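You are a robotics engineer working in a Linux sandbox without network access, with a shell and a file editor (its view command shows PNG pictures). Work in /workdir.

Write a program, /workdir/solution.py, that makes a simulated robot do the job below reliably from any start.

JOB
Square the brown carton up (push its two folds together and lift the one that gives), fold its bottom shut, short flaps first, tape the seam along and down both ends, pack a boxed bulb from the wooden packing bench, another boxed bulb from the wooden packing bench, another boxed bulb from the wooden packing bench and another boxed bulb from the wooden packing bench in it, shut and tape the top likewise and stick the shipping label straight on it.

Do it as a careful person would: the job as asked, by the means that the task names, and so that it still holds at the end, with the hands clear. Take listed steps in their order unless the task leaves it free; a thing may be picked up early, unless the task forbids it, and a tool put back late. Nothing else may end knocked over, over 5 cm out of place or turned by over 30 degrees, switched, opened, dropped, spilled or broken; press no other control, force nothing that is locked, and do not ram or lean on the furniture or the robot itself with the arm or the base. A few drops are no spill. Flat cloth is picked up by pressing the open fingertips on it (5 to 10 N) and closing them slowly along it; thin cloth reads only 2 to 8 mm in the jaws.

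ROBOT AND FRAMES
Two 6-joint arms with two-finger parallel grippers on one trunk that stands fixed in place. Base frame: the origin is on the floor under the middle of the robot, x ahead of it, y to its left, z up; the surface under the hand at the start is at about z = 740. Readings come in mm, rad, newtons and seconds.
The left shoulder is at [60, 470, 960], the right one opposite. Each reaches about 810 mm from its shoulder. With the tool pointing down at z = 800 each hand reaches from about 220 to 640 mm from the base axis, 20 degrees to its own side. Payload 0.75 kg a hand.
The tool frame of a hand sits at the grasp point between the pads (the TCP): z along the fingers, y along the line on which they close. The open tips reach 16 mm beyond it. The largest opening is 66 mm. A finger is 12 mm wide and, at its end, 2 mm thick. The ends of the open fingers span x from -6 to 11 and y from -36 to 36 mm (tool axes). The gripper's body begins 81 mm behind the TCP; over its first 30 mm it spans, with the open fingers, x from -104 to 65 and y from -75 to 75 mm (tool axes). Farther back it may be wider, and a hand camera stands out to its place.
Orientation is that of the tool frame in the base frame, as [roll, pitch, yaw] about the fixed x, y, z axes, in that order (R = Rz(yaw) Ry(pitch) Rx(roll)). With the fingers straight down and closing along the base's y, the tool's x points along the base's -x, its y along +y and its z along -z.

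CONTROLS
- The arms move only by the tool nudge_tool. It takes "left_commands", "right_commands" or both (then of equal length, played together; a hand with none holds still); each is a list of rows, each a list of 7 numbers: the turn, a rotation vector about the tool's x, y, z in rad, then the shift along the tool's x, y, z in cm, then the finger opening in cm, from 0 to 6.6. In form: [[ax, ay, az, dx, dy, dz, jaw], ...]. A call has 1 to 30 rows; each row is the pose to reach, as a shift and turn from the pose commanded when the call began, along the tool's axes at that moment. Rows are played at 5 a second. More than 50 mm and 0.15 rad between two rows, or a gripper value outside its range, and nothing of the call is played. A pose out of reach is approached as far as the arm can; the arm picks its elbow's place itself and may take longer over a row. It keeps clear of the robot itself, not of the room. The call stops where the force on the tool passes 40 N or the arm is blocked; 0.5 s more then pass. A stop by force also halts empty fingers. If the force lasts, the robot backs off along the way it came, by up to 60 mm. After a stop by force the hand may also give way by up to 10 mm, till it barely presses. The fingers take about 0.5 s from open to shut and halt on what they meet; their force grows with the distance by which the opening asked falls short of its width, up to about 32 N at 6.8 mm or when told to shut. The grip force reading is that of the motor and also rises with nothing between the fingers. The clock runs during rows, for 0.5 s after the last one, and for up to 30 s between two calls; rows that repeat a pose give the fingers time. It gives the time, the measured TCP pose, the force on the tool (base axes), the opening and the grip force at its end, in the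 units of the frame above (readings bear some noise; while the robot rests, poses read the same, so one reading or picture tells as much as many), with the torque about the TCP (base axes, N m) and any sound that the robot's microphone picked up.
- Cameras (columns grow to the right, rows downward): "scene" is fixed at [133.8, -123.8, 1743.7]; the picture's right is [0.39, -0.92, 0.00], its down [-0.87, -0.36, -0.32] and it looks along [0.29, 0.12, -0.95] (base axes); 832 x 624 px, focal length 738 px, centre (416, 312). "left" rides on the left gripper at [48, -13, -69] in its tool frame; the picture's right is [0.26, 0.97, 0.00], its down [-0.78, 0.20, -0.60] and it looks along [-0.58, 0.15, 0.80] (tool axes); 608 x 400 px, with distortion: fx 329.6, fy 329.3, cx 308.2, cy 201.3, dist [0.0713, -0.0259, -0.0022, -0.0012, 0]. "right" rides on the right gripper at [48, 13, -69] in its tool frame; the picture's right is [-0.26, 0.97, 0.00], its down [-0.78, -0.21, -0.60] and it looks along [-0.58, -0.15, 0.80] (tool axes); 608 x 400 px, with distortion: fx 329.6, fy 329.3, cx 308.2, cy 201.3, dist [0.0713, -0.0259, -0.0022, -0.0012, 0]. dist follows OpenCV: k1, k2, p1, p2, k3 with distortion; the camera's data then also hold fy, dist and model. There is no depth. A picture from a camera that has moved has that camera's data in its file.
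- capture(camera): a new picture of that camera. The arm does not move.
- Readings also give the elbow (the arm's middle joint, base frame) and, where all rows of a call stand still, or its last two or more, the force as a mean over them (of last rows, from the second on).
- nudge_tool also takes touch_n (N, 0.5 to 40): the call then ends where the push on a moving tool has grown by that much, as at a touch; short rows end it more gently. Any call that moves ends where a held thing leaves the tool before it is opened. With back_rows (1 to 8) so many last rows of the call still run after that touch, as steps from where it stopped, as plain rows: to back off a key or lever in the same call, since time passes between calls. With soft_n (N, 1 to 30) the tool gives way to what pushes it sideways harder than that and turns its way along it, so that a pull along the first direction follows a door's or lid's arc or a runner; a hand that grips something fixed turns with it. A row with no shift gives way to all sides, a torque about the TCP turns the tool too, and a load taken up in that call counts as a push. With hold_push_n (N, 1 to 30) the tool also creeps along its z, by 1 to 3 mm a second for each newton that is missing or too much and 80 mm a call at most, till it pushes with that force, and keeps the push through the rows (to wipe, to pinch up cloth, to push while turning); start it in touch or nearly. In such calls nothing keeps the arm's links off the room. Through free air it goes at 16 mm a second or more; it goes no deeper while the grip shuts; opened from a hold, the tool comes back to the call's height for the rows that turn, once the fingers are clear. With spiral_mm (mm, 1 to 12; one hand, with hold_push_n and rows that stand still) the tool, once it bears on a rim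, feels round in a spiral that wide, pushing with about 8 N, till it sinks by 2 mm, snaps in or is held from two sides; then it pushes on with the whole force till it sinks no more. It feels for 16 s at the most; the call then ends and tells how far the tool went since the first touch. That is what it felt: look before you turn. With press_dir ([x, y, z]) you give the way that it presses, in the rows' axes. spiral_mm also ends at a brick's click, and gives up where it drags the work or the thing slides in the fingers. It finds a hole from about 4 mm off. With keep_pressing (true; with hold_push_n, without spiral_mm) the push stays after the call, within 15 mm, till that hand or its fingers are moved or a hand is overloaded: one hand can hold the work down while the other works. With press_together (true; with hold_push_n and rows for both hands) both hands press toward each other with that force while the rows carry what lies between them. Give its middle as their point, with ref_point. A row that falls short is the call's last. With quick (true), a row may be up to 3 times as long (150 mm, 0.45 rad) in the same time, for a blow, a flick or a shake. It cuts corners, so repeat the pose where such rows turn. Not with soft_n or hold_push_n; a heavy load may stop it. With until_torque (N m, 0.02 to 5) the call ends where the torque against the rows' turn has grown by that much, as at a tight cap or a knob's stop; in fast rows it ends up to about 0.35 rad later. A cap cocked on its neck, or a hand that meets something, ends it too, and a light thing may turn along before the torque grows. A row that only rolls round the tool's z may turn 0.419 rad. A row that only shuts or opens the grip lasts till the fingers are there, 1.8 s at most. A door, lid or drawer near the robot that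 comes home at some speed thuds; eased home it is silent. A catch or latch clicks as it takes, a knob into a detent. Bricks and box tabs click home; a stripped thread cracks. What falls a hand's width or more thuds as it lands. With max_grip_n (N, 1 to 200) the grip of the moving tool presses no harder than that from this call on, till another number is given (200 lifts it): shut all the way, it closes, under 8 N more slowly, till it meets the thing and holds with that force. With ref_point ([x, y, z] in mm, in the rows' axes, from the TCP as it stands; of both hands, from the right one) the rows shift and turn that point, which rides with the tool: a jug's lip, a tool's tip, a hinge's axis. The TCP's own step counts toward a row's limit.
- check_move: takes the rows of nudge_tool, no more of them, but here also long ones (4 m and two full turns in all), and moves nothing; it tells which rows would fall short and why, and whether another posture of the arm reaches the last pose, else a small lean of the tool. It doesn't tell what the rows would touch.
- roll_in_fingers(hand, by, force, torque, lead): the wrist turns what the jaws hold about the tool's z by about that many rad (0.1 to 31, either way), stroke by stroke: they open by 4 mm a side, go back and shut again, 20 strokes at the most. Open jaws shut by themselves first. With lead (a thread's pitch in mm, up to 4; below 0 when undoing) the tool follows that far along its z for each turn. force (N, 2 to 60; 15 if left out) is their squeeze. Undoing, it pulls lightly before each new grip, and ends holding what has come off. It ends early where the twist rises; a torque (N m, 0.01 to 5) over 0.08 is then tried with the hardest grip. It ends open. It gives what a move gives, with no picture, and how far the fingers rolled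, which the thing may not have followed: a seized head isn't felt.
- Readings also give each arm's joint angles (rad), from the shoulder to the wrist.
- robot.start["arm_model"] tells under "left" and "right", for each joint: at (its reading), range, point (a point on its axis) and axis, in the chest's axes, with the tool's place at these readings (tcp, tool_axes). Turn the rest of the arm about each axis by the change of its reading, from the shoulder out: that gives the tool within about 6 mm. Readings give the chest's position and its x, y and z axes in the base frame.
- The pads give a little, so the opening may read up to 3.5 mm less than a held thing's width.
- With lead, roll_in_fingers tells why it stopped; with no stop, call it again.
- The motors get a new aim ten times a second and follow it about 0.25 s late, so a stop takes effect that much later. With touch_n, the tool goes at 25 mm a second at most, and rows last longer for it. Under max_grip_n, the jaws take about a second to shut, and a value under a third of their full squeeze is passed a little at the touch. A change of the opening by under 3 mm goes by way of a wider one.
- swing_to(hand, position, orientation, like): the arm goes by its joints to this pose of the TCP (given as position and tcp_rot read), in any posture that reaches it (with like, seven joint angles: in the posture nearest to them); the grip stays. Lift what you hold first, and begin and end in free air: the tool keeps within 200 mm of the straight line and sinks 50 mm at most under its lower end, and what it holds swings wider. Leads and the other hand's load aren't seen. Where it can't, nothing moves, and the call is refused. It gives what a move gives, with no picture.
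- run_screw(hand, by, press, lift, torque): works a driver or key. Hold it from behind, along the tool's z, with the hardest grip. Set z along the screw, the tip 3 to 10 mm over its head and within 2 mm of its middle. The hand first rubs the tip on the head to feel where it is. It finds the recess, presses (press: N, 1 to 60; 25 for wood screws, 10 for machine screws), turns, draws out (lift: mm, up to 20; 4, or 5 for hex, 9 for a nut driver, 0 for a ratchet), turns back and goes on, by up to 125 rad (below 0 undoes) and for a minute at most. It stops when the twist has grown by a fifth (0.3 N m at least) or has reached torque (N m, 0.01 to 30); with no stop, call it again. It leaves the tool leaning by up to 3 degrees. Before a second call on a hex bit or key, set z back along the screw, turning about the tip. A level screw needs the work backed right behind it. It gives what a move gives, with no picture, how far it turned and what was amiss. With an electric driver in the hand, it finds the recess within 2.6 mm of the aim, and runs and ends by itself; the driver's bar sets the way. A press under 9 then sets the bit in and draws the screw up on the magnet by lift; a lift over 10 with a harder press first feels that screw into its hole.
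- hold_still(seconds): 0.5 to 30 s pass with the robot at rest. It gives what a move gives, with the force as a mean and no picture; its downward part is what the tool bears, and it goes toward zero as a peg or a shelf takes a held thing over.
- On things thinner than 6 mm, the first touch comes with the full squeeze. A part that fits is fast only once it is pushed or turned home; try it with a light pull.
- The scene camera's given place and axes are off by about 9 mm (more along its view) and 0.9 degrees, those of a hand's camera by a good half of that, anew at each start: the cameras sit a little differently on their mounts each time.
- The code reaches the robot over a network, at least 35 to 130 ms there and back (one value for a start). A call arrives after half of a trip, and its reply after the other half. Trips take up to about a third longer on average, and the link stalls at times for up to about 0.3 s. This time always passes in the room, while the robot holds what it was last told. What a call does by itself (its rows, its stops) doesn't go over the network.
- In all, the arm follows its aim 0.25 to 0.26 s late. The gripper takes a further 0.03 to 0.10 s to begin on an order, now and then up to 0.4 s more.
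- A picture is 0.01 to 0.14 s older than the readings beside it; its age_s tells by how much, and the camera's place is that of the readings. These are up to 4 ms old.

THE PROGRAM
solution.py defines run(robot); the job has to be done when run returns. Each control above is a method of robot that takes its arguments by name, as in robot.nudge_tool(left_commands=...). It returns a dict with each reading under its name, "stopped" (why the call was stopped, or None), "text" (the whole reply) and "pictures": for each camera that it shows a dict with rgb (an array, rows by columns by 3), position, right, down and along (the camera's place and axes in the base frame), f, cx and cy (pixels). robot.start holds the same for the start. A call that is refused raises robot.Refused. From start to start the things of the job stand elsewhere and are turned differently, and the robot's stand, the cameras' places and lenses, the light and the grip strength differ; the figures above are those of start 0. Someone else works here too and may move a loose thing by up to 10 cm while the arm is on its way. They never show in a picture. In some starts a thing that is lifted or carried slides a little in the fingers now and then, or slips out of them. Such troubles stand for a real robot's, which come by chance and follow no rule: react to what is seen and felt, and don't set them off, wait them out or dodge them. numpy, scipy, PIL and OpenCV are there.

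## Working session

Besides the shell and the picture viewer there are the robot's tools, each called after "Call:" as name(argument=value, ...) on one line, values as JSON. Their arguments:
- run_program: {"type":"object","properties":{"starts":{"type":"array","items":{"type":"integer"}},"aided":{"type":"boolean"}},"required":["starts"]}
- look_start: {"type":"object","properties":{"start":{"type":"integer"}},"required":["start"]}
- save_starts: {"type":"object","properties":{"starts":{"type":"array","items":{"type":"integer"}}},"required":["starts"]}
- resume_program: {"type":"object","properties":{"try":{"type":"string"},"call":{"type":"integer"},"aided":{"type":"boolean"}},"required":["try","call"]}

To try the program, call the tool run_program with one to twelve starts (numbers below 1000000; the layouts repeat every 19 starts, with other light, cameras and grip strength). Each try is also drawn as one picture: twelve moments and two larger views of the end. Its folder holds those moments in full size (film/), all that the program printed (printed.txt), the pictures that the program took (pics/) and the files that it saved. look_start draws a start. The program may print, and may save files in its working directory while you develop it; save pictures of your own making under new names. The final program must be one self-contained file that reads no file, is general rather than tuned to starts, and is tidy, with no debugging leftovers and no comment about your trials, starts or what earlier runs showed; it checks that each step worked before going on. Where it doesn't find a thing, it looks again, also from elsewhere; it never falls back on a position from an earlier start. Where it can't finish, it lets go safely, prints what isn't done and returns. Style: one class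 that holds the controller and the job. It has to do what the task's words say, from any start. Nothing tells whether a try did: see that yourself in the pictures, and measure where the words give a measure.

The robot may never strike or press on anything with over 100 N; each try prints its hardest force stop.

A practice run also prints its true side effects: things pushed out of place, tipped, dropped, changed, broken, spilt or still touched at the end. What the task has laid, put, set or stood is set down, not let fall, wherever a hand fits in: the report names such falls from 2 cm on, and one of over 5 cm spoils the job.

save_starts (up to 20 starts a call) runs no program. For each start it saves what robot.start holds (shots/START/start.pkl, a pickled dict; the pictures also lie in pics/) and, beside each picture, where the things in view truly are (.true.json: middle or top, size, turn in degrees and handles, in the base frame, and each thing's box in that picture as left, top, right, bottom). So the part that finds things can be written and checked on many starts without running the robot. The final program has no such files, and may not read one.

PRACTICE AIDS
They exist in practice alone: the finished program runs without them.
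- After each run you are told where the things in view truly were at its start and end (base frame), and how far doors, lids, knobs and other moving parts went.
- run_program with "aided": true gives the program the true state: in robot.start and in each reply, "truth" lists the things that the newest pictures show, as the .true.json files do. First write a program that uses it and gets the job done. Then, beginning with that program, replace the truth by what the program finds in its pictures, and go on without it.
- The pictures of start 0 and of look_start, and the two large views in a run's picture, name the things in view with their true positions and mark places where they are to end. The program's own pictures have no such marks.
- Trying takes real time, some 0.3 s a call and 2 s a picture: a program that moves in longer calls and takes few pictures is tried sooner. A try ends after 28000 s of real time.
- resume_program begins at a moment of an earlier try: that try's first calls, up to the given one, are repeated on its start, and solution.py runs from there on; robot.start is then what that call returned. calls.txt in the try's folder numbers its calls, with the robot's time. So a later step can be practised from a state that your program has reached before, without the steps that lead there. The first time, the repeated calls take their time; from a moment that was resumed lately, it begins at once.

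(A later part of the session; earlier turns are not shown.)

```bash
cd /workdir/src; cat c_see.py
```

```text
    # ------------------------------------------------------------------ seeing

    def picture_from(self, camera, data):
        focus, centre = np.float32([data["f"], data.get("fy", data["f"])]), np.float32([data["cx"], data["cy"]]) - 0.5
        lens = np.array([[focus[0], 0, centre[0]], [0, focus[1], centre[1]], [0, 0, 1]])
        rgb, whole = (cv2.undistort(np.asarray(image, np.uint8), lens, np.array(data.get("dist", np.zeros(5)), float))
                      for image in (data["rgb"], np.ones(np.shape(data["rgb"])[:2])))
        picture = SimpleNamespace(camera=camera, rgb=rgb, focus=focus, centre=centre, given=given_pose(data))
        if camera in HANDS:
            angles = solve(camera, picture.given @ inverse(self.on_tool[camera]))
            picture.angles = self.read_angles(camera) if angles is None else angles
        picture.pose = self.camera_pose(picture, self.error[camera])
        if camera == "scene":
            for part in self.arm_parts():
                cv2.fillConvexPoly(whole, cv2.convexHull(np.int32(pixels(picture, place(inverse(picture.pose), part)))), 0)
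        picture.free = (cv2.erode(whole, np.ones((9, 9)), borderValue=0) > 0) & ~self.fingers.get(camera, np.False_)
        return picture

    def arm_parts(self):
        """Points around each link and hand."""
        cube = 32 * np.array(list(product((-1, 1), repeat=3)))
        for hand in HANDS:
            T, joints, _ = forward(hand, self.read_angles(hand) + self.error[hand][:6])
            yield from (np.r_[a + cube, b + cube] for a, b in zip(joints[1:], joints[2:]))
            yield place(T, hand_outline(OPEN))

    def capture(self, camera):
        return self.picture_from(camera, self.robot.capture(camera=camera)["pictures"][camera])

    def look(self, *cameras):
        self.wait(0.5)
        return [develop(self.capture(camera)) for camera in cameras]

    def camera_pose(self, picture, error):
        """Where a picture was taken from, given the errors of the arm's joints and of the mount."""
        mount = pose(error[6:9], from_rotvec(error[9:]))
        if picture.camera not in HANDS:
            return picture.given @ mount
        return forward(picture.camera, picture.angles + error[:6])[0] @ self.on_tool[picture.camera] @ mount

    def search(self, item, pictures, reach, turns, step=4):
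        """Try a thing at every shift and turn; return the best places with their scores, best first."""
        shifts = np.array(list(product(*[np.arange(-far, far + 1, step) for far in reach], [0])))
        moves = np.tile(np.eye(4), (len(shifts), 1, 1))
        moves[:, :3, 3] = shifts
        turned = [item.change + np.radians(angle) * np.eye(len(item.change))[5] for angle in turns]
        scores = np.array([sum(agreement(picture, [outline(item, change)], moves) for picture in pictures)
                           for change in turned])
        peaks = np.argsort(-scores.max(0))[:1000]
        return [(scores[:, k].max(), shifted(pose_of(item, turned[scores[:, k].argmax()]), shifts[k])) for k in peaks]

    def align(self, picture, things, far):
        """Turn the pose of a picture, by up to far, till it shows the things where they are; tell how well."""
        outlines = [outline(item) for item in things]
        for tilt, roll in ((np.arange(-far, far + 0.1, 0.5), np.arange(-far, far + 0.1, 1.5)), (np.arange(-0.8, 0.9, 0.2),) * 2):
            turns = np.tile(np.eye(4), (len(tilt) ** 2 * len(roll), 1, 1))
            turns[:, :3, :3] = Rotation.from_rotvec(list(product(tilt, tilt, roll)), degrees=True).as_matrix()
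            scores = agreement(picture, outlines, picture.pose @ turns @ inverse(picture.pose))
            picture.pose = picture.pose @ inverse(turns[scores.argmax()])
        return scores.max()

    def adjust(self, things, pictures, widths=(8, 6, 4, 3, 2, 2), calibrate=False):
        """Move the things and the pictures' poses till the edges fit, and with calibrate the errors too.

        Each thing is told how many of its points the pictures can show, and what share of them fits.
        """
        states = [item.change for item in things] + [self.error[camera] for camera in CAMERAS]
        spreads = [item.spread for item in things] + [ERROR_SPREAD[camera] * calibrate for camera in CAMERAS]
        spread = np.concatenate(spreads + [POSE_SLACK] * len(pictures))
        starts = np.cumsum([0] + [len(state) for state in states] + [6] * len(pictures))
        columns = [slice(a, b) for a, b in zip(starts, starts[1:])]
        for width in widths:
            shapes = [outline(item)[0] for item in things]
            slopes = [np.array([outline(item, item.change + 1e-4 * step)[0] - quads for step in np.eye(len(item.change))])
                      .reshape(len(item.change), -1, 3) / 1e-4 for item, quads in zip(things, shapes)]
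            prior = np.concatenate(states) / np.maximum(np.concatenate(spreads), 1e-9) * (np.concatenate(spreads) > 0)
            sums = squares(np.eye(len(prior), len(spread)), -prior, np.ones(len(prior)))
            tally = np.zeros((len(things), 2))
            for picture, own in zip(pictures, columns[len(states):]):
                for k, quads in enumerate(shapes):
                    (first, second, share), points, across = in_view(picture, quads, np.vstack(shapes), 8)
                    seen = place(inverse(picture.pose), points)
                    free = read(picture, picture.free, pixels(picture, seen))
                    if not free.any():
                        continue
                    miss, clear = nearest_edges(picture, pixels(picture, seen), across, width)
                    tally[k] += free.sum(), (free & (clear > 0.1) & (np.abs(miss) < 1.6)).sum()
                    pull = np.c_[across * picture.focus, -(across * picture.focus * seen[:, :2]).sum(1) / seen[:, 2]]
                    pull /= seen[:, 2:]
                    motion = slopes[k][:, first] * (1 - share) + slopes[k][:, second] * share
                    row = np.zeros((len(points), len(spread)))
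                    row[:, columns[k]] = (motion * (pull @ picture.pose[:3, :3].T)).sum(2).T
                    row[:, own] = -np.c_[pull, np.cross(seen, pull)]
                    weight = free * np.sqrt(clear / (1 + (miss / max(width / 3, 1)) ** 2)) / EDGE_NOISE
                    sums += squares(row * spread, miss, weight)
                error = self.error[picture.camera]
                gaps = np.array([gap_between(picture.pose, self.camera_pose(picture, error + step))
                                 for step in np.r_[np.zeros((1, 12)), 1e-4 * np.eye(12)]])
                row = np.zeros((6, len(spread)))
                row[:, own] = np.eye(6)
                row[:, columns[len(things) + CAMERAS.index(picture.camera)]] = (gaps[0] - gaps[1:]).T / 1e-4
                weight = 1 / POSE_SLACK / np.sqrt(1 + calibrate * ((gaps[0] / POSE_SLACK) ** 2).sum() / 25)
                sums += squares(row * spread, gaps[0], weight)
            step = np.linalg.solve(sums[:, :-1], sums[:, -1]) * spread
            for state, own in zip(states, columns):
                state += step[own]
            for picture, own in zip(pictures, columns[len(states):]):
                picture.pose = picture.pose @ pose(step[own][:3], from_rotvec(step[own][3:]))
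        for item, (count, hits) in zip(things, tally):
            item.count, item.fit = count, hits / max(count, 1)

    def find_bulbs(self, pictures, count, standing=False):
        """The places on the bench that look most like a boxed bulb that lies, or else stands on end."""
        places = self.search(bulb_thing(pose([430, 150, BENCH + BULB[2]])), pictures, (200, 300), range(0, 180, 8))
        if standing:
            places += self.search(bulb_thing(pose([430, 150, BENCH + BULB[0]], turn(Y, 90))), pictures, (200, 300), range(0, 90, 9))
        bulbs = []
        for score, T in sorted(places, key=lambda scored: -scored[0]):
            ends = place(T, [-30 * X, 0 * X, 30 * X])
            if len(bulbs) < count + 6 and all(clearance(ends, [(bulb.guess, BULB)]) > 16 for bulb in bulbs):
                bulbs.append(bulb_thing(T))
                self.adjust(bulbs[-1:], [copy(picture) for picture in pictures], (5, 4, 3, 2, 2))
                bulbs[-1].merit = bulbs[-1].fit ** 2 * score
        return sorted(bulbs, key=lambda bulb: -bulb.merit)[:count]

    def best_place(self, shape, middle, pictures, reach, turns, witnesses=()):
        """The place of a thing in these pictures. Of close rivals, witnesses with doubtful poses pick one."""
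        places, rivals = self.search(thing(shape, pose(middle)), pictures, reach, turns), []
        for score, T in places:
            if len(rivals) < 8 and score >= 0.6 * places[0][0] and all(apart(T, other.guess)[0] > 25 for other in rivals):
                rivals.append(thing(shape, T))
                rivals[-1].merit = score + sum(self.align(copy(picture), rivals[-1:], 6) for picture in witnesses)
        return max(rivals, key=lambda rival: rival.merit)

    def calibrate(self, scene, close):
        """Fit the arms' and the cameras' errors to the survey's pictures; return the things in them."""
        for hand in HANDS:
            brightest = np.max([picture.rgb.max(2) for picture in close if picture.camera == hand], axis=0)
            self.fingers[hand] = cv2.dilate((brightest < 110).astype(np.uint8), np.ones((9, 9))) > 0
        for picture in scene + close:
            picture.free &= ~self.fingers.get(picture.camera, np.False_)
            develop(picture)
        things = [self.best_place(blank_shape, (410, -230, BENCH), scene, (120, 200), np.arange(-36, 37, 1.5), close),
                  self.best_place(label_shape, (620, 150, BENCH + FEEDER), scene, (140, 200), range(-45, 46, 5), close),
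                  *self.find_bulbs(scene, 4)]
        self.adjust(things, scene, (4, 3, 2))
        for picture in close:
            self.align(picture, things, 7.5)
        self.adjust(things, scene + close, (6, 6, 6, 6, 5, 4, 3, 3), calibrate=True)
        for picture in scene + close:
            picture.pose = self.camera_pose(picture, self.error[picture.camera])
            self.align(picture, things, 1.5)
        things[2:] = [self.best_place(bench_shape, (265, 400, BENCH), scene + close, (80, 140), np.arange(-2, 2.1, 0.5)),
                      *self.find_bulbs(scene[:1] + close[::2], 4)]
        self.adjust(things, scene + close, (6, 5, 4, 4, 3, 3, 3, 3, 2, 2, 2, 2), calibrate=True)
        return things

    def survey(self):
        """Calibrate the arms and the cameras on the things on the bench, and note where those lie."""
        for hand in HANDS:
            self.synchronise(hand)
        self.park()
        scene, close = [self.capture("scene")], []
        for hand in HANDS:
            for index, q in enumerate(SURVEY):
                self.swing({hand: forward(hand, q)[0]}, OPEN)
                self.wait(0.5)
                close.append(self.capture(hand))
                if index == 4 or (hand, index) == ("right", 2):
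                    scene.append(self.capture("scene"))
            self.park(hand)
        things = self.calibrate(scene, close)
        for hand in HANDS:
            self.synchronise(hand)
        if things[0].fit < 0.75 or things[1].fit < 0.6:
            self.error, self.fingers = {c: np.zeros(12) for c in CAMERAS}, {}
            raise Mishap("the pictures do not agree")
        self.blank, self.label, corner, *bulbs = map(pose_of, things)
        self.near_edge, self.left_end = corner[:2, 3]
        self.bulbs = dict(enumerate(sorted(bulbs, key=lambda T: -T[1, 3])))

    def scan(self, item, pictures, index, values):
        """Set one of a thing's further measures to the value that suits the pictures best."""
        changes = np.tile(item.change, (len(values), 1))
        changes[:, 6 + index] = values - item.more[index]
        scores = [sum(agreement(picture, [outline(item, change)], np.eye(4)[None])[0] for picture in pictures)
                  for change in changes]
        item.change = changes[np.argmax(scores - 0.08 * np.abs(changes[:, 6 + index]))]

    def likeliest(self, item, pictures):
        """A thing's place near where it is expected, or farther off if it shows much better there."""
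        near = self.search(item, pictures, (20, 20), range(-6, 7, 2))[0]
        far = self.search(item, pictures, (120, 120), range(-39, 40, 3))[0]
        return far[1] if far[0] > max(1.2 * near[0] + 6, 28) else near[1]

    def locate(self, item, pictures):
        """Fit a thing to pictures from some way off."""
        item.guess = self.likeliest(item, pictures)
        for index in np.flatnonzero(item.spread[6:] > 10):
            self.scan(item, pictures, index, np.arange(max(item.more[index] - 60, -45), 91, 3))
        self.adjust([item], pictures, (5, 4, 3, 3, 2, 2))
        return item

    def confirm(self, item, hand, turns=range(-6, 7, 2)):
        """Just before a hand takes hold, fit a thing once more from close by; return its pose."""
        picture, = self.look(hand)
        fitted = [thing(item.shape, self.search(item, [picture], (far, far), turns, 1.5)[0][1], item.spread) for far in (6, 15, 27)]
        for each in fitted:
            self.adjust([each], [picture], (5, 4, 3, 3, 2))
        best = max(fitted, key=lambda each: each.fit - apart(item.guess, each.guess)[0] / 400)
        if best.fit < 0.66 or colour_share(picture, best) < 0.72 or apart(item.guess, best.guess)[0] > 20:
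            raise Mishap("it is not where it was")
        return pose_of(best)

    def unmoved(self):
        """Make sure that the carton has not been moved while the hands were on their way."""
        item = self.carton_thing()
        if apart(self.likeliest(item, self.look("scene")), item.guess)[0] > 14:
            raise Mishap("the carton is not where it was")

    def watch(self, target, hands=HANDS, attempt=0):
        """Draw the hands back to either side, their cameras on the target; elsewhere for later attempts."""
        eyes = {h: np.r_[target[:2] + [-50 - 25 * attempt, (370 - 45 * attempt) * SIDE[h]], 1100 + 20 * attempt] for h in hands}
        self.swing({h: viewpoint(h, np.clip(eye, [200, -620, 0], [430, 620, 2000]), target) for h, eye in eyes.items()}, OPEN)
        return self.look(*hands, "scene")

    def find(self, items, hands=HANDS):
        """Look for a thing that is in one of several states, the likeliest first; later on, far and wide."""
        for attempt in range(3):
            pictures = self.watch(items[0].guess[:3, 3], hands, attempt)
            guesses = [self.search(item, pictures, (180, 240), range(-88, 89, 4), 6)[0][1] if attempt == 1 else item.guess
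                       for item in items]
            fitted = [self.locate(thing(item.shape, T, item.spread, item.more), pictures) for item, T in zip(items, guesses)]
            best = max(fitted, key=lambda item: item.fit + 0.03 * (item is fitted[0]))
            if best.fit > 0.6:
                self.pictures = pictures
                return best
        raise Mishap("it is not to be seen")

    def carton_thing(self):
        """The carton as it should be now. Only a standing carton's upper flaps are in doubt."""
        if self.folds is None:
            return thing(blank_shape, self.blank)
        standing = self.carton[2, 2] > 0.5
        flaps = [25 * (standing and angle < 90) for angle in self.folds[2:]]
        return thing(carton_shape, self.carton, (*FLAT, 4 * (self.folds[1] < 90 and min(self.folds[2:]) < 90), 0, *flaps), self.folds)

    def find_carton(self, *earlier):
        """Find the carton as it should be now, or else in one of its earlier states."""
        found = self.find([self.carton_thing(), *earlier], ["right"] if self.has_label else HANDS)
        if found.shape is blank_shape:
            self.blank, self.folds = pose_of(found), None
        else:
            self.carton, self.folds = pose_of(found), found.more + found.change[6:]
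            self.folds[2:] = 90 if min(self.folds[2:4]) > 72 else np.minimum(self.folds[2:], 89)

    def look_for_bulbs(self):
        """Find anew all the bulbs that are not packed yet."""
        pictures = self.watch(np.array([400, 150, BENCH]), ["left"]) + self.watch(np.array([400, 280, BENCH]), ["left"], 2)[:1]
        found = self.find_bulbs(pictures, len(self.bulbs), standing=True)
        for index in sorted(self.bulbs, key=lambda k: min(apart(self.bulbs[k], bulb.guess)[0] for bulb in found)):
            nearest = np.argmin([apart(self.bulbs[index], bulb.guess)[0] for bulb in found])
            self.bulbs[index] = pose_of(found.pop(nearest))

    def find_gun(self):
        """Find the tape gun on the right half of the bench, lying on either face or standing on edge."""
        pictures = []
        for eye in ((320, -500, 1100), (410, -600, 1080), (250, -620, 1050)):
            self.swing({"right": viewpoint("right", np.array(eye), np.array([450, -530, BENCH]))}, OPEN)
            pictures += self.look("right")
            for height, R in ((29, np.eye(3)), (150, turn(X, 90) @ turn(Z, 158)), (29, turn(X, 180))):
                gun = gun_thing(pose([540, -560, BENCH + height], R))
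                gun.guess = self.search(gun, pictures[-2:], (320, 290), range(0, 360, 4), 5)[0][1]
                self.adjust([gun], pictures)
                if gun.fit > 0.65 and gun.count > 60 and colour_share(pictures[-1], gun) > 0.7:
                    return pose_of(gun)
        raise Mishap("the tape gun is not to be seen")

    def measure_gun(self):
        """How the left camera sees the gun sit in the right hand's fingers, and how well that fits."""
        picture, = self.look("left")
        hangs, slides, below = np.arange(20, 121), np.arange(-76, 31, 2), -10 - place(self.held, 9 * Z)[2]
        scores = np.array([agreement(picture, [outline(thing(gun_shape, T))], np.array([pose(-by * T[:3, 0]) for by in slides]))
                           for T in (self.tool("right") @ inverse(gun_grasp(hang, 0, below)) for hang in hangs)])
        row, column = np.unravel_index(scores.argmax(), scores.shape)
        gun = thing(held_gun_shape, self.tool("right"), (4, 4, 4, 0, 0, 0, 20, 4, 1.5), (hangs[row], -2, below))
        gun.change[7] = slides[column] + 2
        self.adjust([gun], [picture], (8, 6, 5, 4, 3, 3, 2, 2))
        return gun_grasp(*gun.more + gun.change[6:]), gun.fit

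    def sight_seam(self):
        """Where the left camera, which looks along the seam, is in the carton's frame."""
        picture, = self.look("left")
        self.align(picture, [thing(seam_shape, self.carton)], 3)
        return inverse(self.carton) @ picture.pose

    def see_roller(self, eye):
        """The roller's x and z in the carton's frame as seen from there, and whether it shows clearly."""
        picture, = self.look("left")
        expected = place(inverse(self.carton) @ self.tool("right") @ inverse(self.held), 0 * X)
        grid = expected + np.stack(np.meshgrid(np.arange(-72, 73), 0, np.arange(-45, 46)), -1)[0]
        red, _, blue = read(picture, picture.tone, pixels(picture, place(inverse(eye), grid))).T + 1
        paleness = cv2.morphologyEx(np.minimum(blue / red, 0.55), cv2.MORPH_OPEN, np.ones((15, 1)))
        tape = np.pad(np.zeros((30, 48), np.float32), ((8, 0), (8, 8)), constant_values=1)
        _, match, _, (x, z) = cv2.minMaxLoc(cv2.matchTemplate(paleness, tape, cv2.TM_CCOEFF_NORMED))
        return expected[0] + x - 40.5, expected[2] + z - 26, match > 0.6

    def gun_has_slid(self):
        """Whether the right camera misses the red handle's end behind the fingers."""
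        red, green, _ = self.look("right")[0].tone[330:385, 230:380].T + 1
        return np.percentile(green / red, 15) > 0.68

    def tape_shows(self):
        """Whether the newest pictures show tape, redder than card or gleaming, along the seam and down both ends."""
        end = HALF[1] + CARD
        quads = outline(self.carton_thing())[0]
        for y, z in ((-end, TOP - 30), (-90, TOP + 1), (0, TOP + 1), (90, TOP + 1), (end, TOP - 30)):
            points = place(self.carton, [[x, y, z] for x in (-8, 8, -50, 50)])
            taped = []
            for picture in self.pictures:
                at = pixels(picture, place(inverse(picture.pose), points))
                if (read(picture, picture.free, at) & unhidden(points, picture.pose[:3, 3], quads)).all():
                    red, green, _ = read(picture, picture.tone, at).T + 1
                    taped.append(min((green / red)[:2]) < 0.955 * min((green / red)[2:]) or max(red[:2]) > 1.09 * max(red[2:]))
            if taped and not any(taped):
                return False
        return True
```

```bash
cd /workdir/src; cat a_shapes.py; cat /tmp/w1.py
```

```text
# ---------------------------------------------------------------------- what the things look like
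# A shape is a list of parallelograms, whose sides show as edges and which hide what lies behind
# them, and a list of spots, each a point and the colour that it has.

def sheet(x0, x1, y0, y1, z=0):
    return np.array([[x0, y0, z], [x1, y0, z], [x1, y1, z], [x0, y1, z]], float)


def lines(*points):
    return [np.array([a, b, b, a], float) for a, b in zip(points, points[1:])]


def circle(x, y, z, radius):
    return lines(*[[x + radius * cos(a), y + radius * sin(a), z] for a in range(0, 361, 20 if radius > 20 else 45)])


def block(half, middle=(0, 0, 0)):
    return [np.roll(sheet(-1, 1, -1, 1, side), axis, 1) * half + middle for axis in range(3) for side in (-1, 1)]


def spots(colour, xs, ys, z):
    return [(x, y, z, colour) for x in xs for y in ys]


def bench_shape():
    return lines([0, -800, 0], [0, 0, 0], [400, 0, 0]), spots(BROWN, (10, 20), range(-300, 0, 29), 0)


def blank_shape():
    half = (lines([0, 200.5, 5], [55, 200.5, 5]) + lines([57, 197, 7], [132, 197, 7])
            + lines([132.5, 195, 9], [132.5, 43, 11], [57, 43, 11.5])
            + lines([57, 37, 12.5], [136.5, 37, 12.5], [136.5, -197, 12], [57, -197, 12])
            + lines([55, -201.5, 10], [0, -201.5, 10]))
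    return half + [quad * [-1, 1, 1] for quad in half], spots(BROWN, (-125, -60, 60, 125), range(-185, 186, 74), 10)


def carton_shape(shear, bottom, *top):
    """The walls and flaps. top tells how far the near, far, right and left flaps are folded in."""
    quads = []
    for (axis, side), folded in zip(product((0, 1), (-1, 1)), top):
        out, along = side * np.eye(3)[axis], np.eye(3)[1 - axis]
        middle, crease = out * (HALF[axis] + CARD / 2), HALF[2] - 4 * axis
        quads.append(middle + sheet(-1, 1, -1, 1) @ [along * (HALF[1 - axis] + 1), Z * crease, out])
        for up, angle in ((Z, folded), (-Z, bottom)):
            reach = FLAP * (up * cos(angle) - out * sin(angle))
            hinge = middle + up * (crease + CARD / 2 * sin(angle)) - out * CARD / 2 * sin(angle)
            quads.append(hinge + sheet(-1, 1, 0, 1) @ [along * (HALF[1 - axis] - 3), reach, out])
    return np.array(quads) @ [[cos(shear), sin(shear), 0], Y, Z], []


def seam_shape():
    return lines([-70, -119, TOP], [70, -119, TOP]) + lines([0, -119, TOP], [0, 40, TOP]), []


def bulb_shape():
    around = spots(BROWN, (-52, 52), (-16, 0, 16), -24) + spots(BROWN, range(-36, 37, 24), (-31, 31), -24)
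    return block(BULB - 0.3), around + spots(WHITE, range(-18, 19, 9), range(-20, 21, 10), 24)


def standing_bulb_shape():
    around = [(44, y, z, BROWN) for y, z in product((-31, -10, 10, 31), repeat=2) if 31 in (abs(y), abs(z))]
    return block(BULB - 0.3), around + [(-44, y, z, WHITE) for y, z in product(range(-18, 19, 9), repeat=2)]


def label_shape(ground=DARK):
    around = spots(ground, range(-25, 66, 15), (-48, 48), -2) + spots(ground, (67,), (-30, -10, 10, 30), -2)
    return [sheet(-57, 57, -38, 38)], around + spots(WHITE, range(-50, 51, 20), (-33, -11, 11, 33), 0)


def gun_shape():
    roll = circle(-104.5, 60.7, 24.3, 54.3) + circle(-104.5, 60.7, 25, 38.3) + circle(0, 0, 25, 10.5)
    red = spots(RED, (-124, -104, -84), (40, 60, 80), 26) + spots(RED, range(-285, -170, 12), (34,), 15)
    return roll + block([64.5, 9.7, 14.4], [-228.5, 34, 0]), red


def overturned_gun_shape():
    colours = spots(RED, range(-285, -195, 12), (34,), -15) + spots(WHITE, range(-170, -79, 18), (25, 55), -29)
    return lines(*GUN_PLATE) + block([47, 9.7, 14.4], [-246, 34, 0]), colours


def standing_gun_shape():
    rim = lines(*[[-104.5 + 54.3 * cos(a), 60.7 + 54.3 * sin(a), 24.3] for a in range(200, 341, 20)])
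    red = [(x, 24, z, RED) for x in range(-285, -170, 16) for z in (-8, 8)]
    return rim + lines([-184, 16, -28], [-49, 2, -28]) + block([64.5, 9.7, 14.4], [-228.5, 34, 0]), red


def on_edge(gun):
    return abs(gun[2, 2]) < 0.5


def gun_thing(T, spread=FLAT):
    if on_edge(T):
        return thing(standing_gun_shape, T, np.add(spread, (0, 0, 6, 0.05, 0.05, 0)))
    return thing(gun_shape if T[2, 2] > 0 else overturned_gun_shape, T, spread)


def held_gun_shape(*grasp):
    """The gun in the tool's frame."""
    T = inverse(gun_grasp(*grasp))
    quads, red = map(np.array, gun_shape())
    return place(T, quads), np.c_[place(T, red[:, :3]), red[:, 3]]


def thing(shape, T, spread=FLAT, more=()):
    """A shape at about this pose. spread tells how far off that may be, and its further measures."""
    return SimpleNamespace(shape=shape, guess=T, more=np.array(more, float), spread=np.array(spread, float),
                           change=np.zeros(len(spread)))


def on_end(bulb):
    return bulb[2, 0] < -0.5


def bulb_thing(T, spread=FLAT):
    return thing(standing_bulb_shape if on_end(T) else bulb_shape, T, spread)


def pose_of(thing, change=None):
    change = thing.change if change is None else change
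    return pose(thing.guess[:3, 3] + change[:3], from_rotvec(change[3:6]) @ thing.guess[:3, :3])


def outline(thing, change=None):
    """A thing's parallelograms and spots in the base frame."""
    change = thing.change if change is None else change
    quads, colours = thing.shape(*thing.more + change[6:])
    T, colours = pose_of(thing, change), np.reshape(colours, (-1, 4))
    return place(T, quads), np.c_[place(T, colours[:, :3]), colours[:, 3]]


def edge_samples(quads, spacing):
    """Points along all sides, each as the numbers of two corners and its share of the way between."""
    corners = quads.reshape(-1, 3)
    first = np.arange(len(corners))
    second = first - first % 4 + (first + 1) % 4
    once = np.unique(np.round(corners[first] + corners[second], 1), axis=0, return_index=True)[1]
    counts = np.round(np.linalg.norm(corners[first] - corners[second], axis=1)[once] / spacing + 0.3).astype(int)
    shares = np.concatenate([(np.arange(count) + 0.5) / max(count, 1) for count in counts])
    return np.repeat(first[once], counts), np.repeat(second[once], counts), shares[:, None]


def unhidden(points, eye, quads):
    """Which points have none of the parallelograms between themselves and the eye."""
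    sides = quads[:, [1, 3]] - quads[:, :1]
    normals = np.cross(sides[:, 0], sides[:, 1])
    solid = np.linalg.norm(normals, axis=1) > 1
    sides, origins, normals = sides[solid], quads[solid, 0], normals[solid]
    normals /= np.linalg.norm(normals, axis=1)[:, None]
    height, eye_height = ((points[:, None] - origins) * normals).sum(2), ((eye - origins) * normals).sum(1)
    share = height / (height - eye_height + 1e-9)
    hits = points[:, None] + share[..., None] * (eye - points)[:, None] - origins
    inside = (np.abs(np.einsum("pqi,qij->pqj", hits, np.linalg.pinv(sides)) - 0.5) < 0.5).all(2)
    return ~(inside & (height * np.sign(eye_height) < -1.5)).any(1)


# ---------------------------------------------------------------------- pictures

def given_pose(data):
    return pose(data["position"], aim(data["along"], np.array(data["right"])))


def develop(picture):
    """Work out where a picture has edges of each direction, and each colour."""
    tone = cv2.GaussianBlur(picture.rgb.astype(np.float32), (0, 0), 0.9)
    across, down = (cv2.Sobel(tone, cv2.CV_32F, k, 1 - k) / 8 / (tone + 30) for k in (1, 0))
    layers = []
    for angle in np.arange(DIRECTIONS) * 180 / DIRECTIONS:
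        c, s = np.float32(cos(angle)), np.float32(sin(angle))
        edge = np.linalg.norm(across * c + down * s, axis=2) - 1.5 * np.linalg.norm(down * c - across * s, axis=2)
        edge = cv2.dilate(np.clip(edge / CLEAR_EDGE, 0, 1) * picture.free, np.ones((3, 3)))
        layers.append(cv2.GaussianBlur(edge, (0, 0), 1.2) - cv2.blur(edge, (21, 21)))
    red, green, blue = np.moveaxis(tone + 1, 2, 0)
    light = np.percentile(red[picture.free], 75)
    colours = ((blue > 0.66 * red) & (red > 0.75 * light),
               (blue < 0.66 * red) & (green > 0.6 * red) & (red > 40),
               (green < 0.62 * red) & (blue > 0.7 * green) & (red > 60),
               (red < 0.55 * light) & (blue > 0.9 * red))
    layers += [cv2.blur(colour.astype(np.float32), (3, 3)) - 0.5 for colour in colours]
    picture.tone, picture.layers = tone, (np.array(layers) * picture.free * 100).astype(np.int8)
    return picture


def pixels(picture, points):
    """Where points, given in the camera's frame, appear in the picture."""
    return points[..., :2] / np.maximum(points[..., 2:], 1) * picture.focus + picture.centre


def read(picture, image, at, *layer):
    """The image's values at these pixels. Its rim stands for all that lies outside."""
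    column, row = (np.clip(at[..., k] + 0.5, 0, picture.free.shape[1 - k] - 1).astype(int) for k in (0, 1))
    return image[(*layer, row, column)]


def in_view(picture, quads, blinds, spacing):
    """The points along the edges, whether the picture can show them, and the way across each edge."""
    first, second, share = edge_samples(quads, spacing)
    corners = quads.reshape(-1, 3)
    points = corners[first] * (1 - share) + corners[second] * share
    seen = place(inverse(picture.pose), [points, points + 0.01 * (corners[second] - corners[first])])
    along = np.diff(pixels(picture, seen), axis=0)[0] + 1e-9
    across = along[:, ::-1] * [1, -1] / np.linalg.norm(along, axis=1)[:, None]
    shown = unhidden(points, picture.pose[:3, 3], blinds) & (seen[0, :, 2] > 40)
    return (first[shown], second[shown], share[shown]), points[shown], across[shown]


def agreement(picture, outlines, moves):
    """How well the picture shows the outlines after each of these moves, and of how many points."""
    quads, colours = (np.vstack(part) for part in zip(*outlines))
    _, points, across = in_view(picture, quads, quads, 12)
    colours = colours[unhidden(colours[:, :3], picture.pose[:3, 3], quads)]
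    direction = np.round(np.arctan2(across[:, 1], across[:, 0]) / np.pi * DIRECTIONS) % DIRECTIONS
    layer = np.r_[direction, colours[:, 3]].astype(int)
    points = np.vstack([np.r_[points, colours[:, :3]].T, np.ones(len(layer))]).astype(np.float32)
    views = (inverse(picture.pose) @ moves)[:, :3].astype(np.float32)
    return np.concatenate([read(picture, picture.layers, pixels(picture, (some @ points).transpose(0, 2, 1)), layer).sum(1)
                           for some in np.array_split(views, len(views) // 500 + 1)]) / 100


def squares(rows, misses, weights):
    """These rows' part in the normal equations of a weighted least-squares fit."""
    return (rows.T * weights ** 2) @ np.c_[rows, misses]


def colour_share(picture, item):
    """What share of a thing's spots has the right colour in the picture."""
    quads, colours = outline(item)
    colours = colours[unhidden(colours[:, :3], picture.pose[:3, 3], quads)]
    at = pixels(picture, place(inverse(picture.pose), colours[:, :3]))
    matches = read(picture, picture.layers, at, colours[:, 3].astype(int)) > 0
    return matches.sum() / max(read(picture, picture.free, at).sum(), 1)


def nearest_edges(picture, at, across, width):
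    """For each pixel, how far across the likeliest edge lies, and how clear it is (0 to 1)."""
    steps = np.arange(-width - 2, width + 3)
    strip = steps[:, None, None] * across[:, None, None] + [[-2], [0], [2]] * (across[:, ::-1] * [1, -1])[:, None, None]
    grid = (at[:, None, None] + strip).reshape(len(at), -1, 2).astype(np.float32)
    profile = cv2.remap(picture.tone, grid, None, cv2.INTER_LINEAR).reshape(len(at), -1, 3, 3).mean(2)
    slope = np.linalg.norm((profile[:, 2:] - profile[:, :-2]) / (profile.mean(1, keepdims=True) + 30), axis=2) / 2
    before, here, after = slope[:, :-2], slope[:, 1:-1], slope[:, 2:]
    clear = np.clip(here / CLEAR_EDGE - 0.2, 0, 1) * (here >= before) * (here > after)
    clear *= read(picture, picture.free, grid[:, 7:-6:3])
    best = np.arange(len(at)), np.argmax(clear * here ** 0.3 * np.exp(-(steps[2:-2] / width) ** 2), axis=1)
    peak = steps[2:-2] + np.clip((after - before) / (2 * (2 * here - before - after) + 1e-9), -0.5, 0.5)
    return peak[best], clear[best]


exec(open('/workdir/dev/v.py').read())
def state(run,t=1e9):
    S=pickle.load(open(f'/workdir/runs/{run}/states.pkl','rb')); s=Packer(SimpleNamespace(start=pickle.load(open(f'/workdir/shots/10/start.pkl','rb'))))
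    s.__dict__.update(pickle.loads(S[max(k for k in S if k<=t)])); return s
def pic(s,run,n): return develop(filepic(s,glob.glob(f'/workdir/runs/{run}/pics/{n:03d}_*.png')[0]))
def nums(R,c): return [int(os.path.basename(f)[:3]) for f in sorted(glob.glob(f'/workdir/runs/{R}/pics/*{c}.png'))]
```

```bash
cd /workdir/src; cat a_head.py b_ctrl.py
```

```text
"""Set up a folding carton with two arms, pack four boxed bulbs, tape it and label it.

Lengths are in mm, forces in N. Poses are 4 x 4 matrices in the base frame. Joint angles are
in rad, other angles in degrees.
"""
from copy import copy
from functools import partial
from itertools import product
from types import SimpleNamespace

import cv2
import numpy as np
from scipy.spatial.transform import Rotation

X, Y, Z = np.eye(3)
HANDS = ("left", "right")
CAMERAS = (*HANDS, "scene")
SIDE = {"left": 1, "right": -1}

# The arms: links, joint ranges, and how the soft joints give way.
LINKS = np.array([[0, 0, 0], [59.55, 0, 300], [0, 0, 200], [0, 0, 100], [0, 0, 104.7], [0, 0, 95]])
JOINT_LOW = np.array([-3.054, -1.815, 0.035, -3.054, -1.832, -3.054])
JOINT_HIGH = np.array([3.054, 1.221, 3.106, 3.054, 2.199, 3.054])
STIFFNESS = np.array([68, 265, 200, 36, 65, 12.0])  # N m / rad
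FRICTION = np.array([3, 11, 7.5, 4, 4, 3]) / 1000  # rad by which a joint trails its aim
SAG = np.array([0, 15, 12, 80, 25, 0]) / 1000  # rad for each m of gravity's lever
FINGERTIP = 16
OPEN = 66

# Where the hand cameras sit on the tools; the pictures' data give the same.
CAMERA_AT = np.array([48, -13, -69])
CAMERA_AXES = np.array([[0.26, 0.97, 0], [-0.78, 0.2, -0.6], [-0.58, 0.15, 0.8]])

# Joint angles from which each hand's camera surveys the bench.
SURVEY = np.array([[0.65, 0.04, 1.67, -0.03, 1.64, -0.39], [0.56, -0.39, 2.42, 0.28, 0.53, -1.62],
                   [1.2, 0.39, 1.55, -0.88, 1.05, -1.8], [1.0, 0.78, 0.78, 0.0, 1.55, -0.59],
                   [1.07, 0.65, 0.73, 0.08, 1.92, 0.25], [0.67, 0.07, 2.22, 1.67, 0.94, -0.08],
                   [-0.14, 0.39, 1.84, 0.82, 1.88, -0.92], [-0.2, -0.06, 2.27, 1.49, 1.03, 2.05]])

# How far off things may be (mm and rad): six joints and a mount, one picture, a thing on the bench.
ERROR_SPREAD = {hand: np.array([0.018, 0.005, 0.006, 0.05, 0.02, 0.035, 3, 3, 7, 0.007, 0.007, 0.007]) for hand in HANDS}
ERROR_SPREAD["scene"] = np.array([0, 0, 0, 0, 0, 0, 6, 6, 14, 0.012, 0.012, 0.012])
POSE_SLACK = np.array([1, 1, 1, 0.0035, 0.0035, 0.0035])
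FLAT = (40, 40, 0, 0, 0, 0.3)
KNOWN = (4, 4, 0, 0, 0, 0.06)
EDGE_NOISE = 2.5  # pixels
CLEAR_EDGE = 0.04  # change of brightness for each pixel
DIRECTIONS = 12
WHITE, BROWN, RED, DARK = range(DIRECTIONS, DIRECTIONS + 4)

# The things. A carton's frame lies in the middle of its walls: y along the seam, z up.
BENCH = 740
HALF = np.array([80, 120, 56])
FLAP = 80
CARD = 3.5
BULB = np.array([44, 24, 24])
BULB_ROOM = np.array(list(product(range(-52, 53, 26), range(-42, 43, 21), [0])))  # with the fingers beside it
GUN_WEIGHT = 3.7
GUN_MASS_CENTRE = np.array([-105, 50, 0])  # from the roller: x to the nose, y to the roll's side
GUN_PLATE = [(x, y, -32) for x, y in ((-184, 16), (-49, 2), (-5, -10), (1, 1), (-82, 71), (-185, 70), (-184, 16))]
HANDLE = np.array([-218, 34, 0])  # where it is held
ROLLER_RADIUS = 11.5
GUN_HANG = 68
HANDLE_PLAY = 6.3  # how far a push on the roller turns the handle in the fingers
TOP = 58  # the shut flaps' outer face
FLOOR = -50  # the inner face of the shut bottom
TAPE_LEG = 55
FEEDER = 75
LABEL = np.array([57, 38])
LABEL_ACROSS = 35
LABEL_PINCH = 12
LABEL_PITCH = 28

TRIES = 5

# Forces.
SQUEEZE = 8
WALL_PRESS = 6
TOP_PRESS = 9
HOLD_PRESS = 14
LOOSE_GRIPS = 9, 6.5, 12  # these let the gun's handle swivel between the pads
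FIRM_GRIP = 24


class Mishap(Exception):
    """A step did not go as it should."""


def unit(v):
    return np.asarray(v, float) / np.linalg.norm(v)


def sin(degrees):
    return np.sin(np.radians(degrees))


def cos(degrees):
    return np.cos(np.radians(degrees))


def from_rotvec(v):
    return cv2.Rodrigues(np.asarray(v, float))[0]


def to_rotvec(R):
    return Rotation.from_matrix(R).as_rotvec()


def turn(axis, degrees):
    return from_rotvec(unit(axis) * np.radians(degrees))


def aim(z, x):
    """The rotation with this z axis and its x axis as near to x as can be."""
    z = unit(z)
    x = unit(x - z * (x @ z))
    return np.column_stack([x, np.cross(z, x), z])


def pose(p=(0, 0, 0), R=np.eye(3)):
    T = np.eye(4)
    T[:3, :3], T[:3, 3] = R, p
    return T


DOWN = aim(-Z, -X)


def flat(x, y, z, yaw):
    return pose([x, y, z], turn(Z, yaw))


def yaw_of(T):
    return np.degrees(np.arctan2(-T[0, 1], T[1, 1]))


def bearing(point):
    """The direction in which a point lies from the right shoulder."""
    return np.degrees(np.arctan2(point[1] + 470, point[0] - 60))


def wrap(angle, period=360):
    return (angle + period / 2) % period - period / 2


def inverse(T):
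    return pose(-T[:3, :3].T @ T[:3, 3], T[:3, :3].T)


def place(T, points):
    return np.asarray(points, float) @ T[:3, :3].T + T[:3, 3]


def shifted(T, by):
    return pose(T[:3, 3] + by, T[:3, :3])


def apart(A, B):
    """Distance and angle (rad) between two poses."""
    return np.linalg.norm(A[:3, 3] - B[:3, 3]), np.linalg.norm(to_rotvec(A[:3, :3].T @ B[:3, :3]))


def gap_between(A, B):
    """The shift and turn, in A's axes, that take A to B."""
    D = inverse(A) @ B
    return np.r_[D[:3, 3], to_rotvec(D[:3, :3])]


def blend(A, B, t):
    R = A[:3, :3] @ from_rotvec(to_rotvec(A[:3, :3].T @ B[:3, :3]) * t)
    return pose(A[:3, 3] + (B[:3, 3] - A[:3, 3]) * t, R)


def tips_at(point, R):
    """The tool pose that has the middle of the fingertips at this point."""
    return pose(np.asarray(point, float) - FINGERTIP * R[:, 2], R)


def goal(T, force=(0, 0, 0), jaw=None, point=None):
    """A tool pose, the force that the tool exerts there (at point, else the TCP), and the jaw."""
    lever = np.zeros(3) if point is None else (point - T[:3, 3]) / 1000
    return T, np.r_[force, np.cross(lever, force)], jaw


def forward(hand, q):
    """The tool pose at these joint angles, and each joint's place and axis."""
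    roll = -SIDE[hand] * Z
    T = pose([60, 470 * SIDE[hand], 960])
    points, axes = [], []
    for angle, axis, link in zip(q, (roll, Y, Y, roll, Y, roll), LINKS):
        points.append(T[:3, 3])
        axes.append(T[:3, :3] @ axis)
        R = from_rotvec(axis * angle)
        T = T @ pose(R @ link, R)
    return T, np.array(points), np.array(axes)


def solve(hand, T, margin=0.0):
    """The joint angles for a tool pose, with the wrist bent forward; None if out of reach."""
    side = SIDE[hand]
    wrist = T[:3, 3] - LINKS[4:, 2].sum() * T[:3, 2] - [60, 470 * side, 960]
    upper, fore, crank = np.linalg.norm(LINKS[1]), 300, np.arctan2(LINKS[1, 0], LINKS[1, 2])
    bend = (wrist @ wrist - upper ** 2 - fore ** 2) / (2 * upper * fore)
    if abs(bend) > 1:
        return None
    bend, heading = np.arccos(bend), np.arctan2(wrist[1], wrist[0])
    lift = np.arctan2(np.hypot(*wrist[:2]), wrist[2]) - crank
    lift -= np.arctan2(fore * np.sin(bend), upper + fore * np.cos(bend))
    M = (from_rotvec(Z * heading) @ from_rotvec(Y * (lift + bend + crank))).T @ T[:3, :3]
    q = np.array([-side * heading, lift, bend + crank, -side * np.arctan2(M[1, 2], M[0, 2]),
                  np.arccos(np.clip(M[2, 2], -1, 1)), -side * np.arctan2(M[2, 1], -M[2, 0])])
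    fits = (q > JOINT_LOW + margin).all() and (q < JOINT_HIGH - margin).all()
    return q if fits and bend > 2 * margin and q[4] > margin else None


def camera_on(hand):
    """The pose of a hand's camera in its tool frame."""
    mirror = np.array([1, SIDE[hand], 1])
    return pose(CAMERA_AT * mirror, aim(CAMERA_AXES[2] * mirror, CAMERA_AXES[0] * mirror * SIDE[hand]))


def viewpoint(hand, eye, target):
    """A tool pose in reach that puts the camera at eye, looking at target, as level as can be."""
    level = aim(target - eye, np.cross(Z, target - eye))
    for roll in sorted(range(-180, 180, 15), key=abs):
        T = pose(eye, level @ turn(Z, roll)) @ inverse(camera_on(hand))
        if solve(hand, T, 0.1) is not None:
            return T
    raise Mishap("a viewpoint is out of reach")


def hand_outline(jaw):
    """Points on the fingers, the rail, the mount and the camera of a hand, in its tool frame."""
    fingers = [[x, side * (jaw / 2 + 2 + min(0.42 * back, 25)), FINGERTIP - back]
               for back in range(0, 97, 12) for side in (1, -1) for x in (-6, min(6 + 0.34 * back, 30))]
    rail = product((-35, 35), range(-75, 76, 30), (-81, -105))
    return np.array([*fingers, *rail, *product((-104, -70, 65), (-28, 28), (-95, -135)), [65, 0, -69]])


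def clearance(points, boxes):
    """How far these points stay from boxes, each a pose and its half size."""
    gaps = np.vstack([np.abs(place(inverse(T), points)) - half for T, half in boxes])
    return (np.linalg.norm(np.maximum(gaps, 0), axis=1) + np.minimum(gaps.max(1), 0)).min()


def bulb_grasp(lean, back):
    """The tool's pose in a bulb's frame: leaning along the bulb, and back from its middle that way."""
    return pose([-back, 0, BULB[2] - 7], aim(X * sin(lean) - Z * cos(lean), X))


def gun_grasp(hang, along=0, below=0):
    """The tool's pose in the gun's frame when the nose hangs down from the fingers by this angle.

    along and below tell how far the fingers have crept over the handle.
    """
    return pose(HANDLE + [along, 0, -11 - below], turn(Y, -hang) @ aim(-Z, X)) @ pose(-9 * Z)


class Packer:
    """The controller of both arms and the job."""

    def __init__(self, robot):
        self.robot = robot
        self.reply = robot.start
        self.error = {c: np.zeros(12) for c in CAMERAS}  # true minus read: six joints, then the mount
        self.on_tool = {}  # where the readings put each hand's camera
        self.fingers = {}  # the pixels that a hand's open fingers cover
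        self.slack = {h: np.zeros(6) for h in HANDS}  # the side from which friction holds each joint
        self.load = {h: None for h in HANDS}  # weight and centre of what a hand carries
        self.jaw = {h: OPEN for h in HANDS}
        self.sent, self.target, self.angles = {}, {}, {}
        self.again = False  # whether the step in hand has gone wrong before
        self.folds = None  # the carton's shear and flaps; None while it is a flat blank
        self.doubts = []  # the states that the carton may still be in, if it was not seen since
        self.taken_from = None  # where the left hand took the bulb that it holds
        self.gun_home = None
        self.has_label = False
        self.label_twist = 0  # of the hand against the label, where the arm would not reach otherwise
        for camera in HANDS:
            self.on_tool[camera] = inverse(self.read_pose(camera)) @ given_pose(robot.start["pictures"][camera])

    # ------------------------------------------------------------------ the arms

    def read_pose(self, hand):
        R = Rotation.from_euler("xyz", self.reply[hand + "_tcp_rot"]).as_matrix()
        return pose(self.reply[hand + "_position"], R)

    def read_angles(self, hand):
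        q = solve(hand, self.read_pose(hand))
        return np.delete(self.reply[hand + "_joint angles"], 2) if q is None else q

    def tool(self, hand):
        """Where the tool truly is."""
        return forward(hand, self.read_angles(hand) + self.error[hand][:6])[0]

    def aimed(self, hand):
        return self.target[hand][0]

    def miss(self, hand):
        """How far the tool stands from where it was aimed."""
        return (self.tool(hand) - self.aimed(hand))[:3, 3]

    def opening(self, hand):
        return self.reply[hand + "_opening"]

    def synchronise(self, hand):
        """Command the pose in which the arm stands, so that the commanded pose is known again."""
        q = self.read_angles(hand) + self.error[hand][:6]
        self.angles[hand], self.slack[hand] = q, np.zeros(6)
        self.target[hand] = goal(forward(hand, q)[0])
        self.sent[hand] = T = self.command(hand, q, np.zeros(6))
        self.reply = self.robot.swing_to(
            hand=hand, position=T[:3, 3].tolist(), like=list(self.reply[hand + "_joint angles"]),
            orientation=Rotation.from_matrix(T[:3, :3]).as_euler("xyz").tolist())

    def command(self, hand, q, wrench):
        """The pose to command so that the soft joints come to q and the tool exerts the wrench."""
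        T, points, axes = forward(hand, q)
        if self.load[hand] is not None:
            weight, centre = self.load[hand]
            wrench = wrench + goal(T, weight * Z, point=place(T, centre))[1]
        torque = np.cross(axes, T[:3, 3] - points) @ wrench[:3] / 1000 + axes @ wrench[3:]
        lever = np.zeros(6)
        for mass, joints in ((points[2], 2), (points[4], 4), (place(T, -100 * Z), 6)):
            lever[:joints] += (np.cross(mass - points, -Z) * axes).sum(1)[:joints] / 1000
        self.slack[hand] = np.clip(self.slack[hand] + (q - self.angles[hand]) / 0.004, -1, 1)
        self.angles[hand] = q
        lead = torque / STIFFNESS + FRICTION * self.slack[hand] - SAG * lever
        return forward(hand, q - self.error[hand][:6] + lead)[0]

    def play(self, steps, **options):
        """Play steps, each a goal for every moving hand, five a second."""
        hands = list(steps[0])
        angles = [{h: solve(h, step[h][0]) for h in hands} for step in steps]
        if any(q is None for step in angles for q in step.values()):
            raise Mishap("a pose is out of reach")
        rows, last = [], self.sent
        for step, q in zip(steps, angles):
            poses = {h: self.command(h, q[h], step[h][1]) for h in hands}
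            self.target.update(step)
            self.jaw.update({h: step[h][2] for h in hands if step[h][2] is not None})
            count = int(max(max(np.divide(apart(last[h], poses[h]), (48, 0.145))) for h in hands)) + 1
            rows += [{h: (blend(last[h], poses[h], (k + 1) / count), self.jaw[h]) for h in hands}
                     for k in range(count)]
            last = poses
        for first in range(0, len(rows), 30):
            if not self.send(rows[first:first + 30], options):
                for hand in hands:
                    self.synchronise(hand)
                raise Mishap("the arm was stopped")

    def send(self, rows, options):
        commands = {}
        for hand in rows[0]:
            steps = [(inverse(self.sent[hand]) @ row[hand][0], row[hand][1]) for row in rows]
            commands[hand + "_commands"] = [
                np.r_[to_rotvec(D[:3, :3]), D[:3, 3] / 10, jaw / 10].tolist() for D, jaw in steps]
            self.sent[hand] = rows[-1][hand][0]
        self.reply = self.robot.nudge_tool(**commands, **options)
        return not self.reply["stopped"] and "hand out of reach" not in self.reply["text"]

    def follow(self, waypoints, speed=170, spin=0.55, **options):
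        """Go in straight lines through waypoints, each a pose or goal for every moving hand."""
        steps, last = [], self.target
        for waypoint in waypoints:
            goals = {h: g if isinstance(g, tuple) else goal(g) for h, g in waypoint.items()}
            seconds = max(max(*np.divide(apart(last[h][0], g[0]), (speed, spin)),
                              np.linalg.norm(g[1][:3] - last[h][1][:3]) / 15) for h, g in goals.items())
            count = max(1, int(np.ceil(seconds * 5)))
            steps += [{h: (blend(last[h][0], T, t), last[h][1] + (wrench - last[h][1]) * t, jaw)
                       for h, (T, wrench, jaw) in goals.items()} for t in np.arange(1, count + 1) / count]
            last = goals
        return self.play(steps, **options)

    def move(self, hand, *goals, **options):
        return self.follow([{hand: g} for g in goals], **options)

    def together(self, *makers, **options):
        """Move both hands; each maker gives the next goal of a hand."""
        return self.follow([{h: make(h) for h in HANDS} for make in makers], **options)

    def swing(self, poses, jaw=None, pace=1):
        """Take hands to their poses joint by joint, through free air."""
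        ends = {h: solve(h, T) for h, T in poses.items()}
        if any(q is None for q in ends.values()):
            raise Mishap("a pose is out of reach")
        count = max(2, int(max(np.abs(q - self.angles[h]).max() for h, q in ends.items()) / 0.15))
        return self.follow([{h: goal(forward(h, self.angles[h] + (q - self.angles[h]) * t)[0], jaw=jaw)
                             for h, q in ends.items()} for t in np.arange(1, count + 1) / count],
                           speed=230 * pace, spin=0.7 * pace)

    def press_down(self, hand, on_surface, force):
        """Press on a level surface. The arm's push falls short by as much as the hand sinks, so follow it."""
        up = 0
        self.move(hand, on_surface(0, 0), speed=45)
        for attempt in range(3):
            self.move(hand, on_surface(up, force), speed=30)
            if self.miss(hand)[2] > -1:
                return
            up += self.miss(hand)[2]

    def grip(self, hand, jaw, force=200):
        self.play([{hand: (*self.target[hand][:2], jaw)}] * 3, max_grip_n=force)
        return self.opening(hand)

    def wait(self, seconds):
        self.reply = self.robot.hold_still(seconds=seconds)
```

```bash
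cd /workdir; python3 dev/m.py 096_start51 3 0.7 - 555 558 574 577 580; cp /tmp/m.png /tmp/m1.png; python3 dev/m.py 096_start52 2 0.8 - 443 446 449 452; cp /tmp/m.png /tmp/m2.png; python3 dev/m.py 096_start64 3 0.7 - 404 407 410; cp /tmp/m.png /tmp/m3.png
```

```text
(1275, 560)
(1330, 998)
(1275, 280)
```

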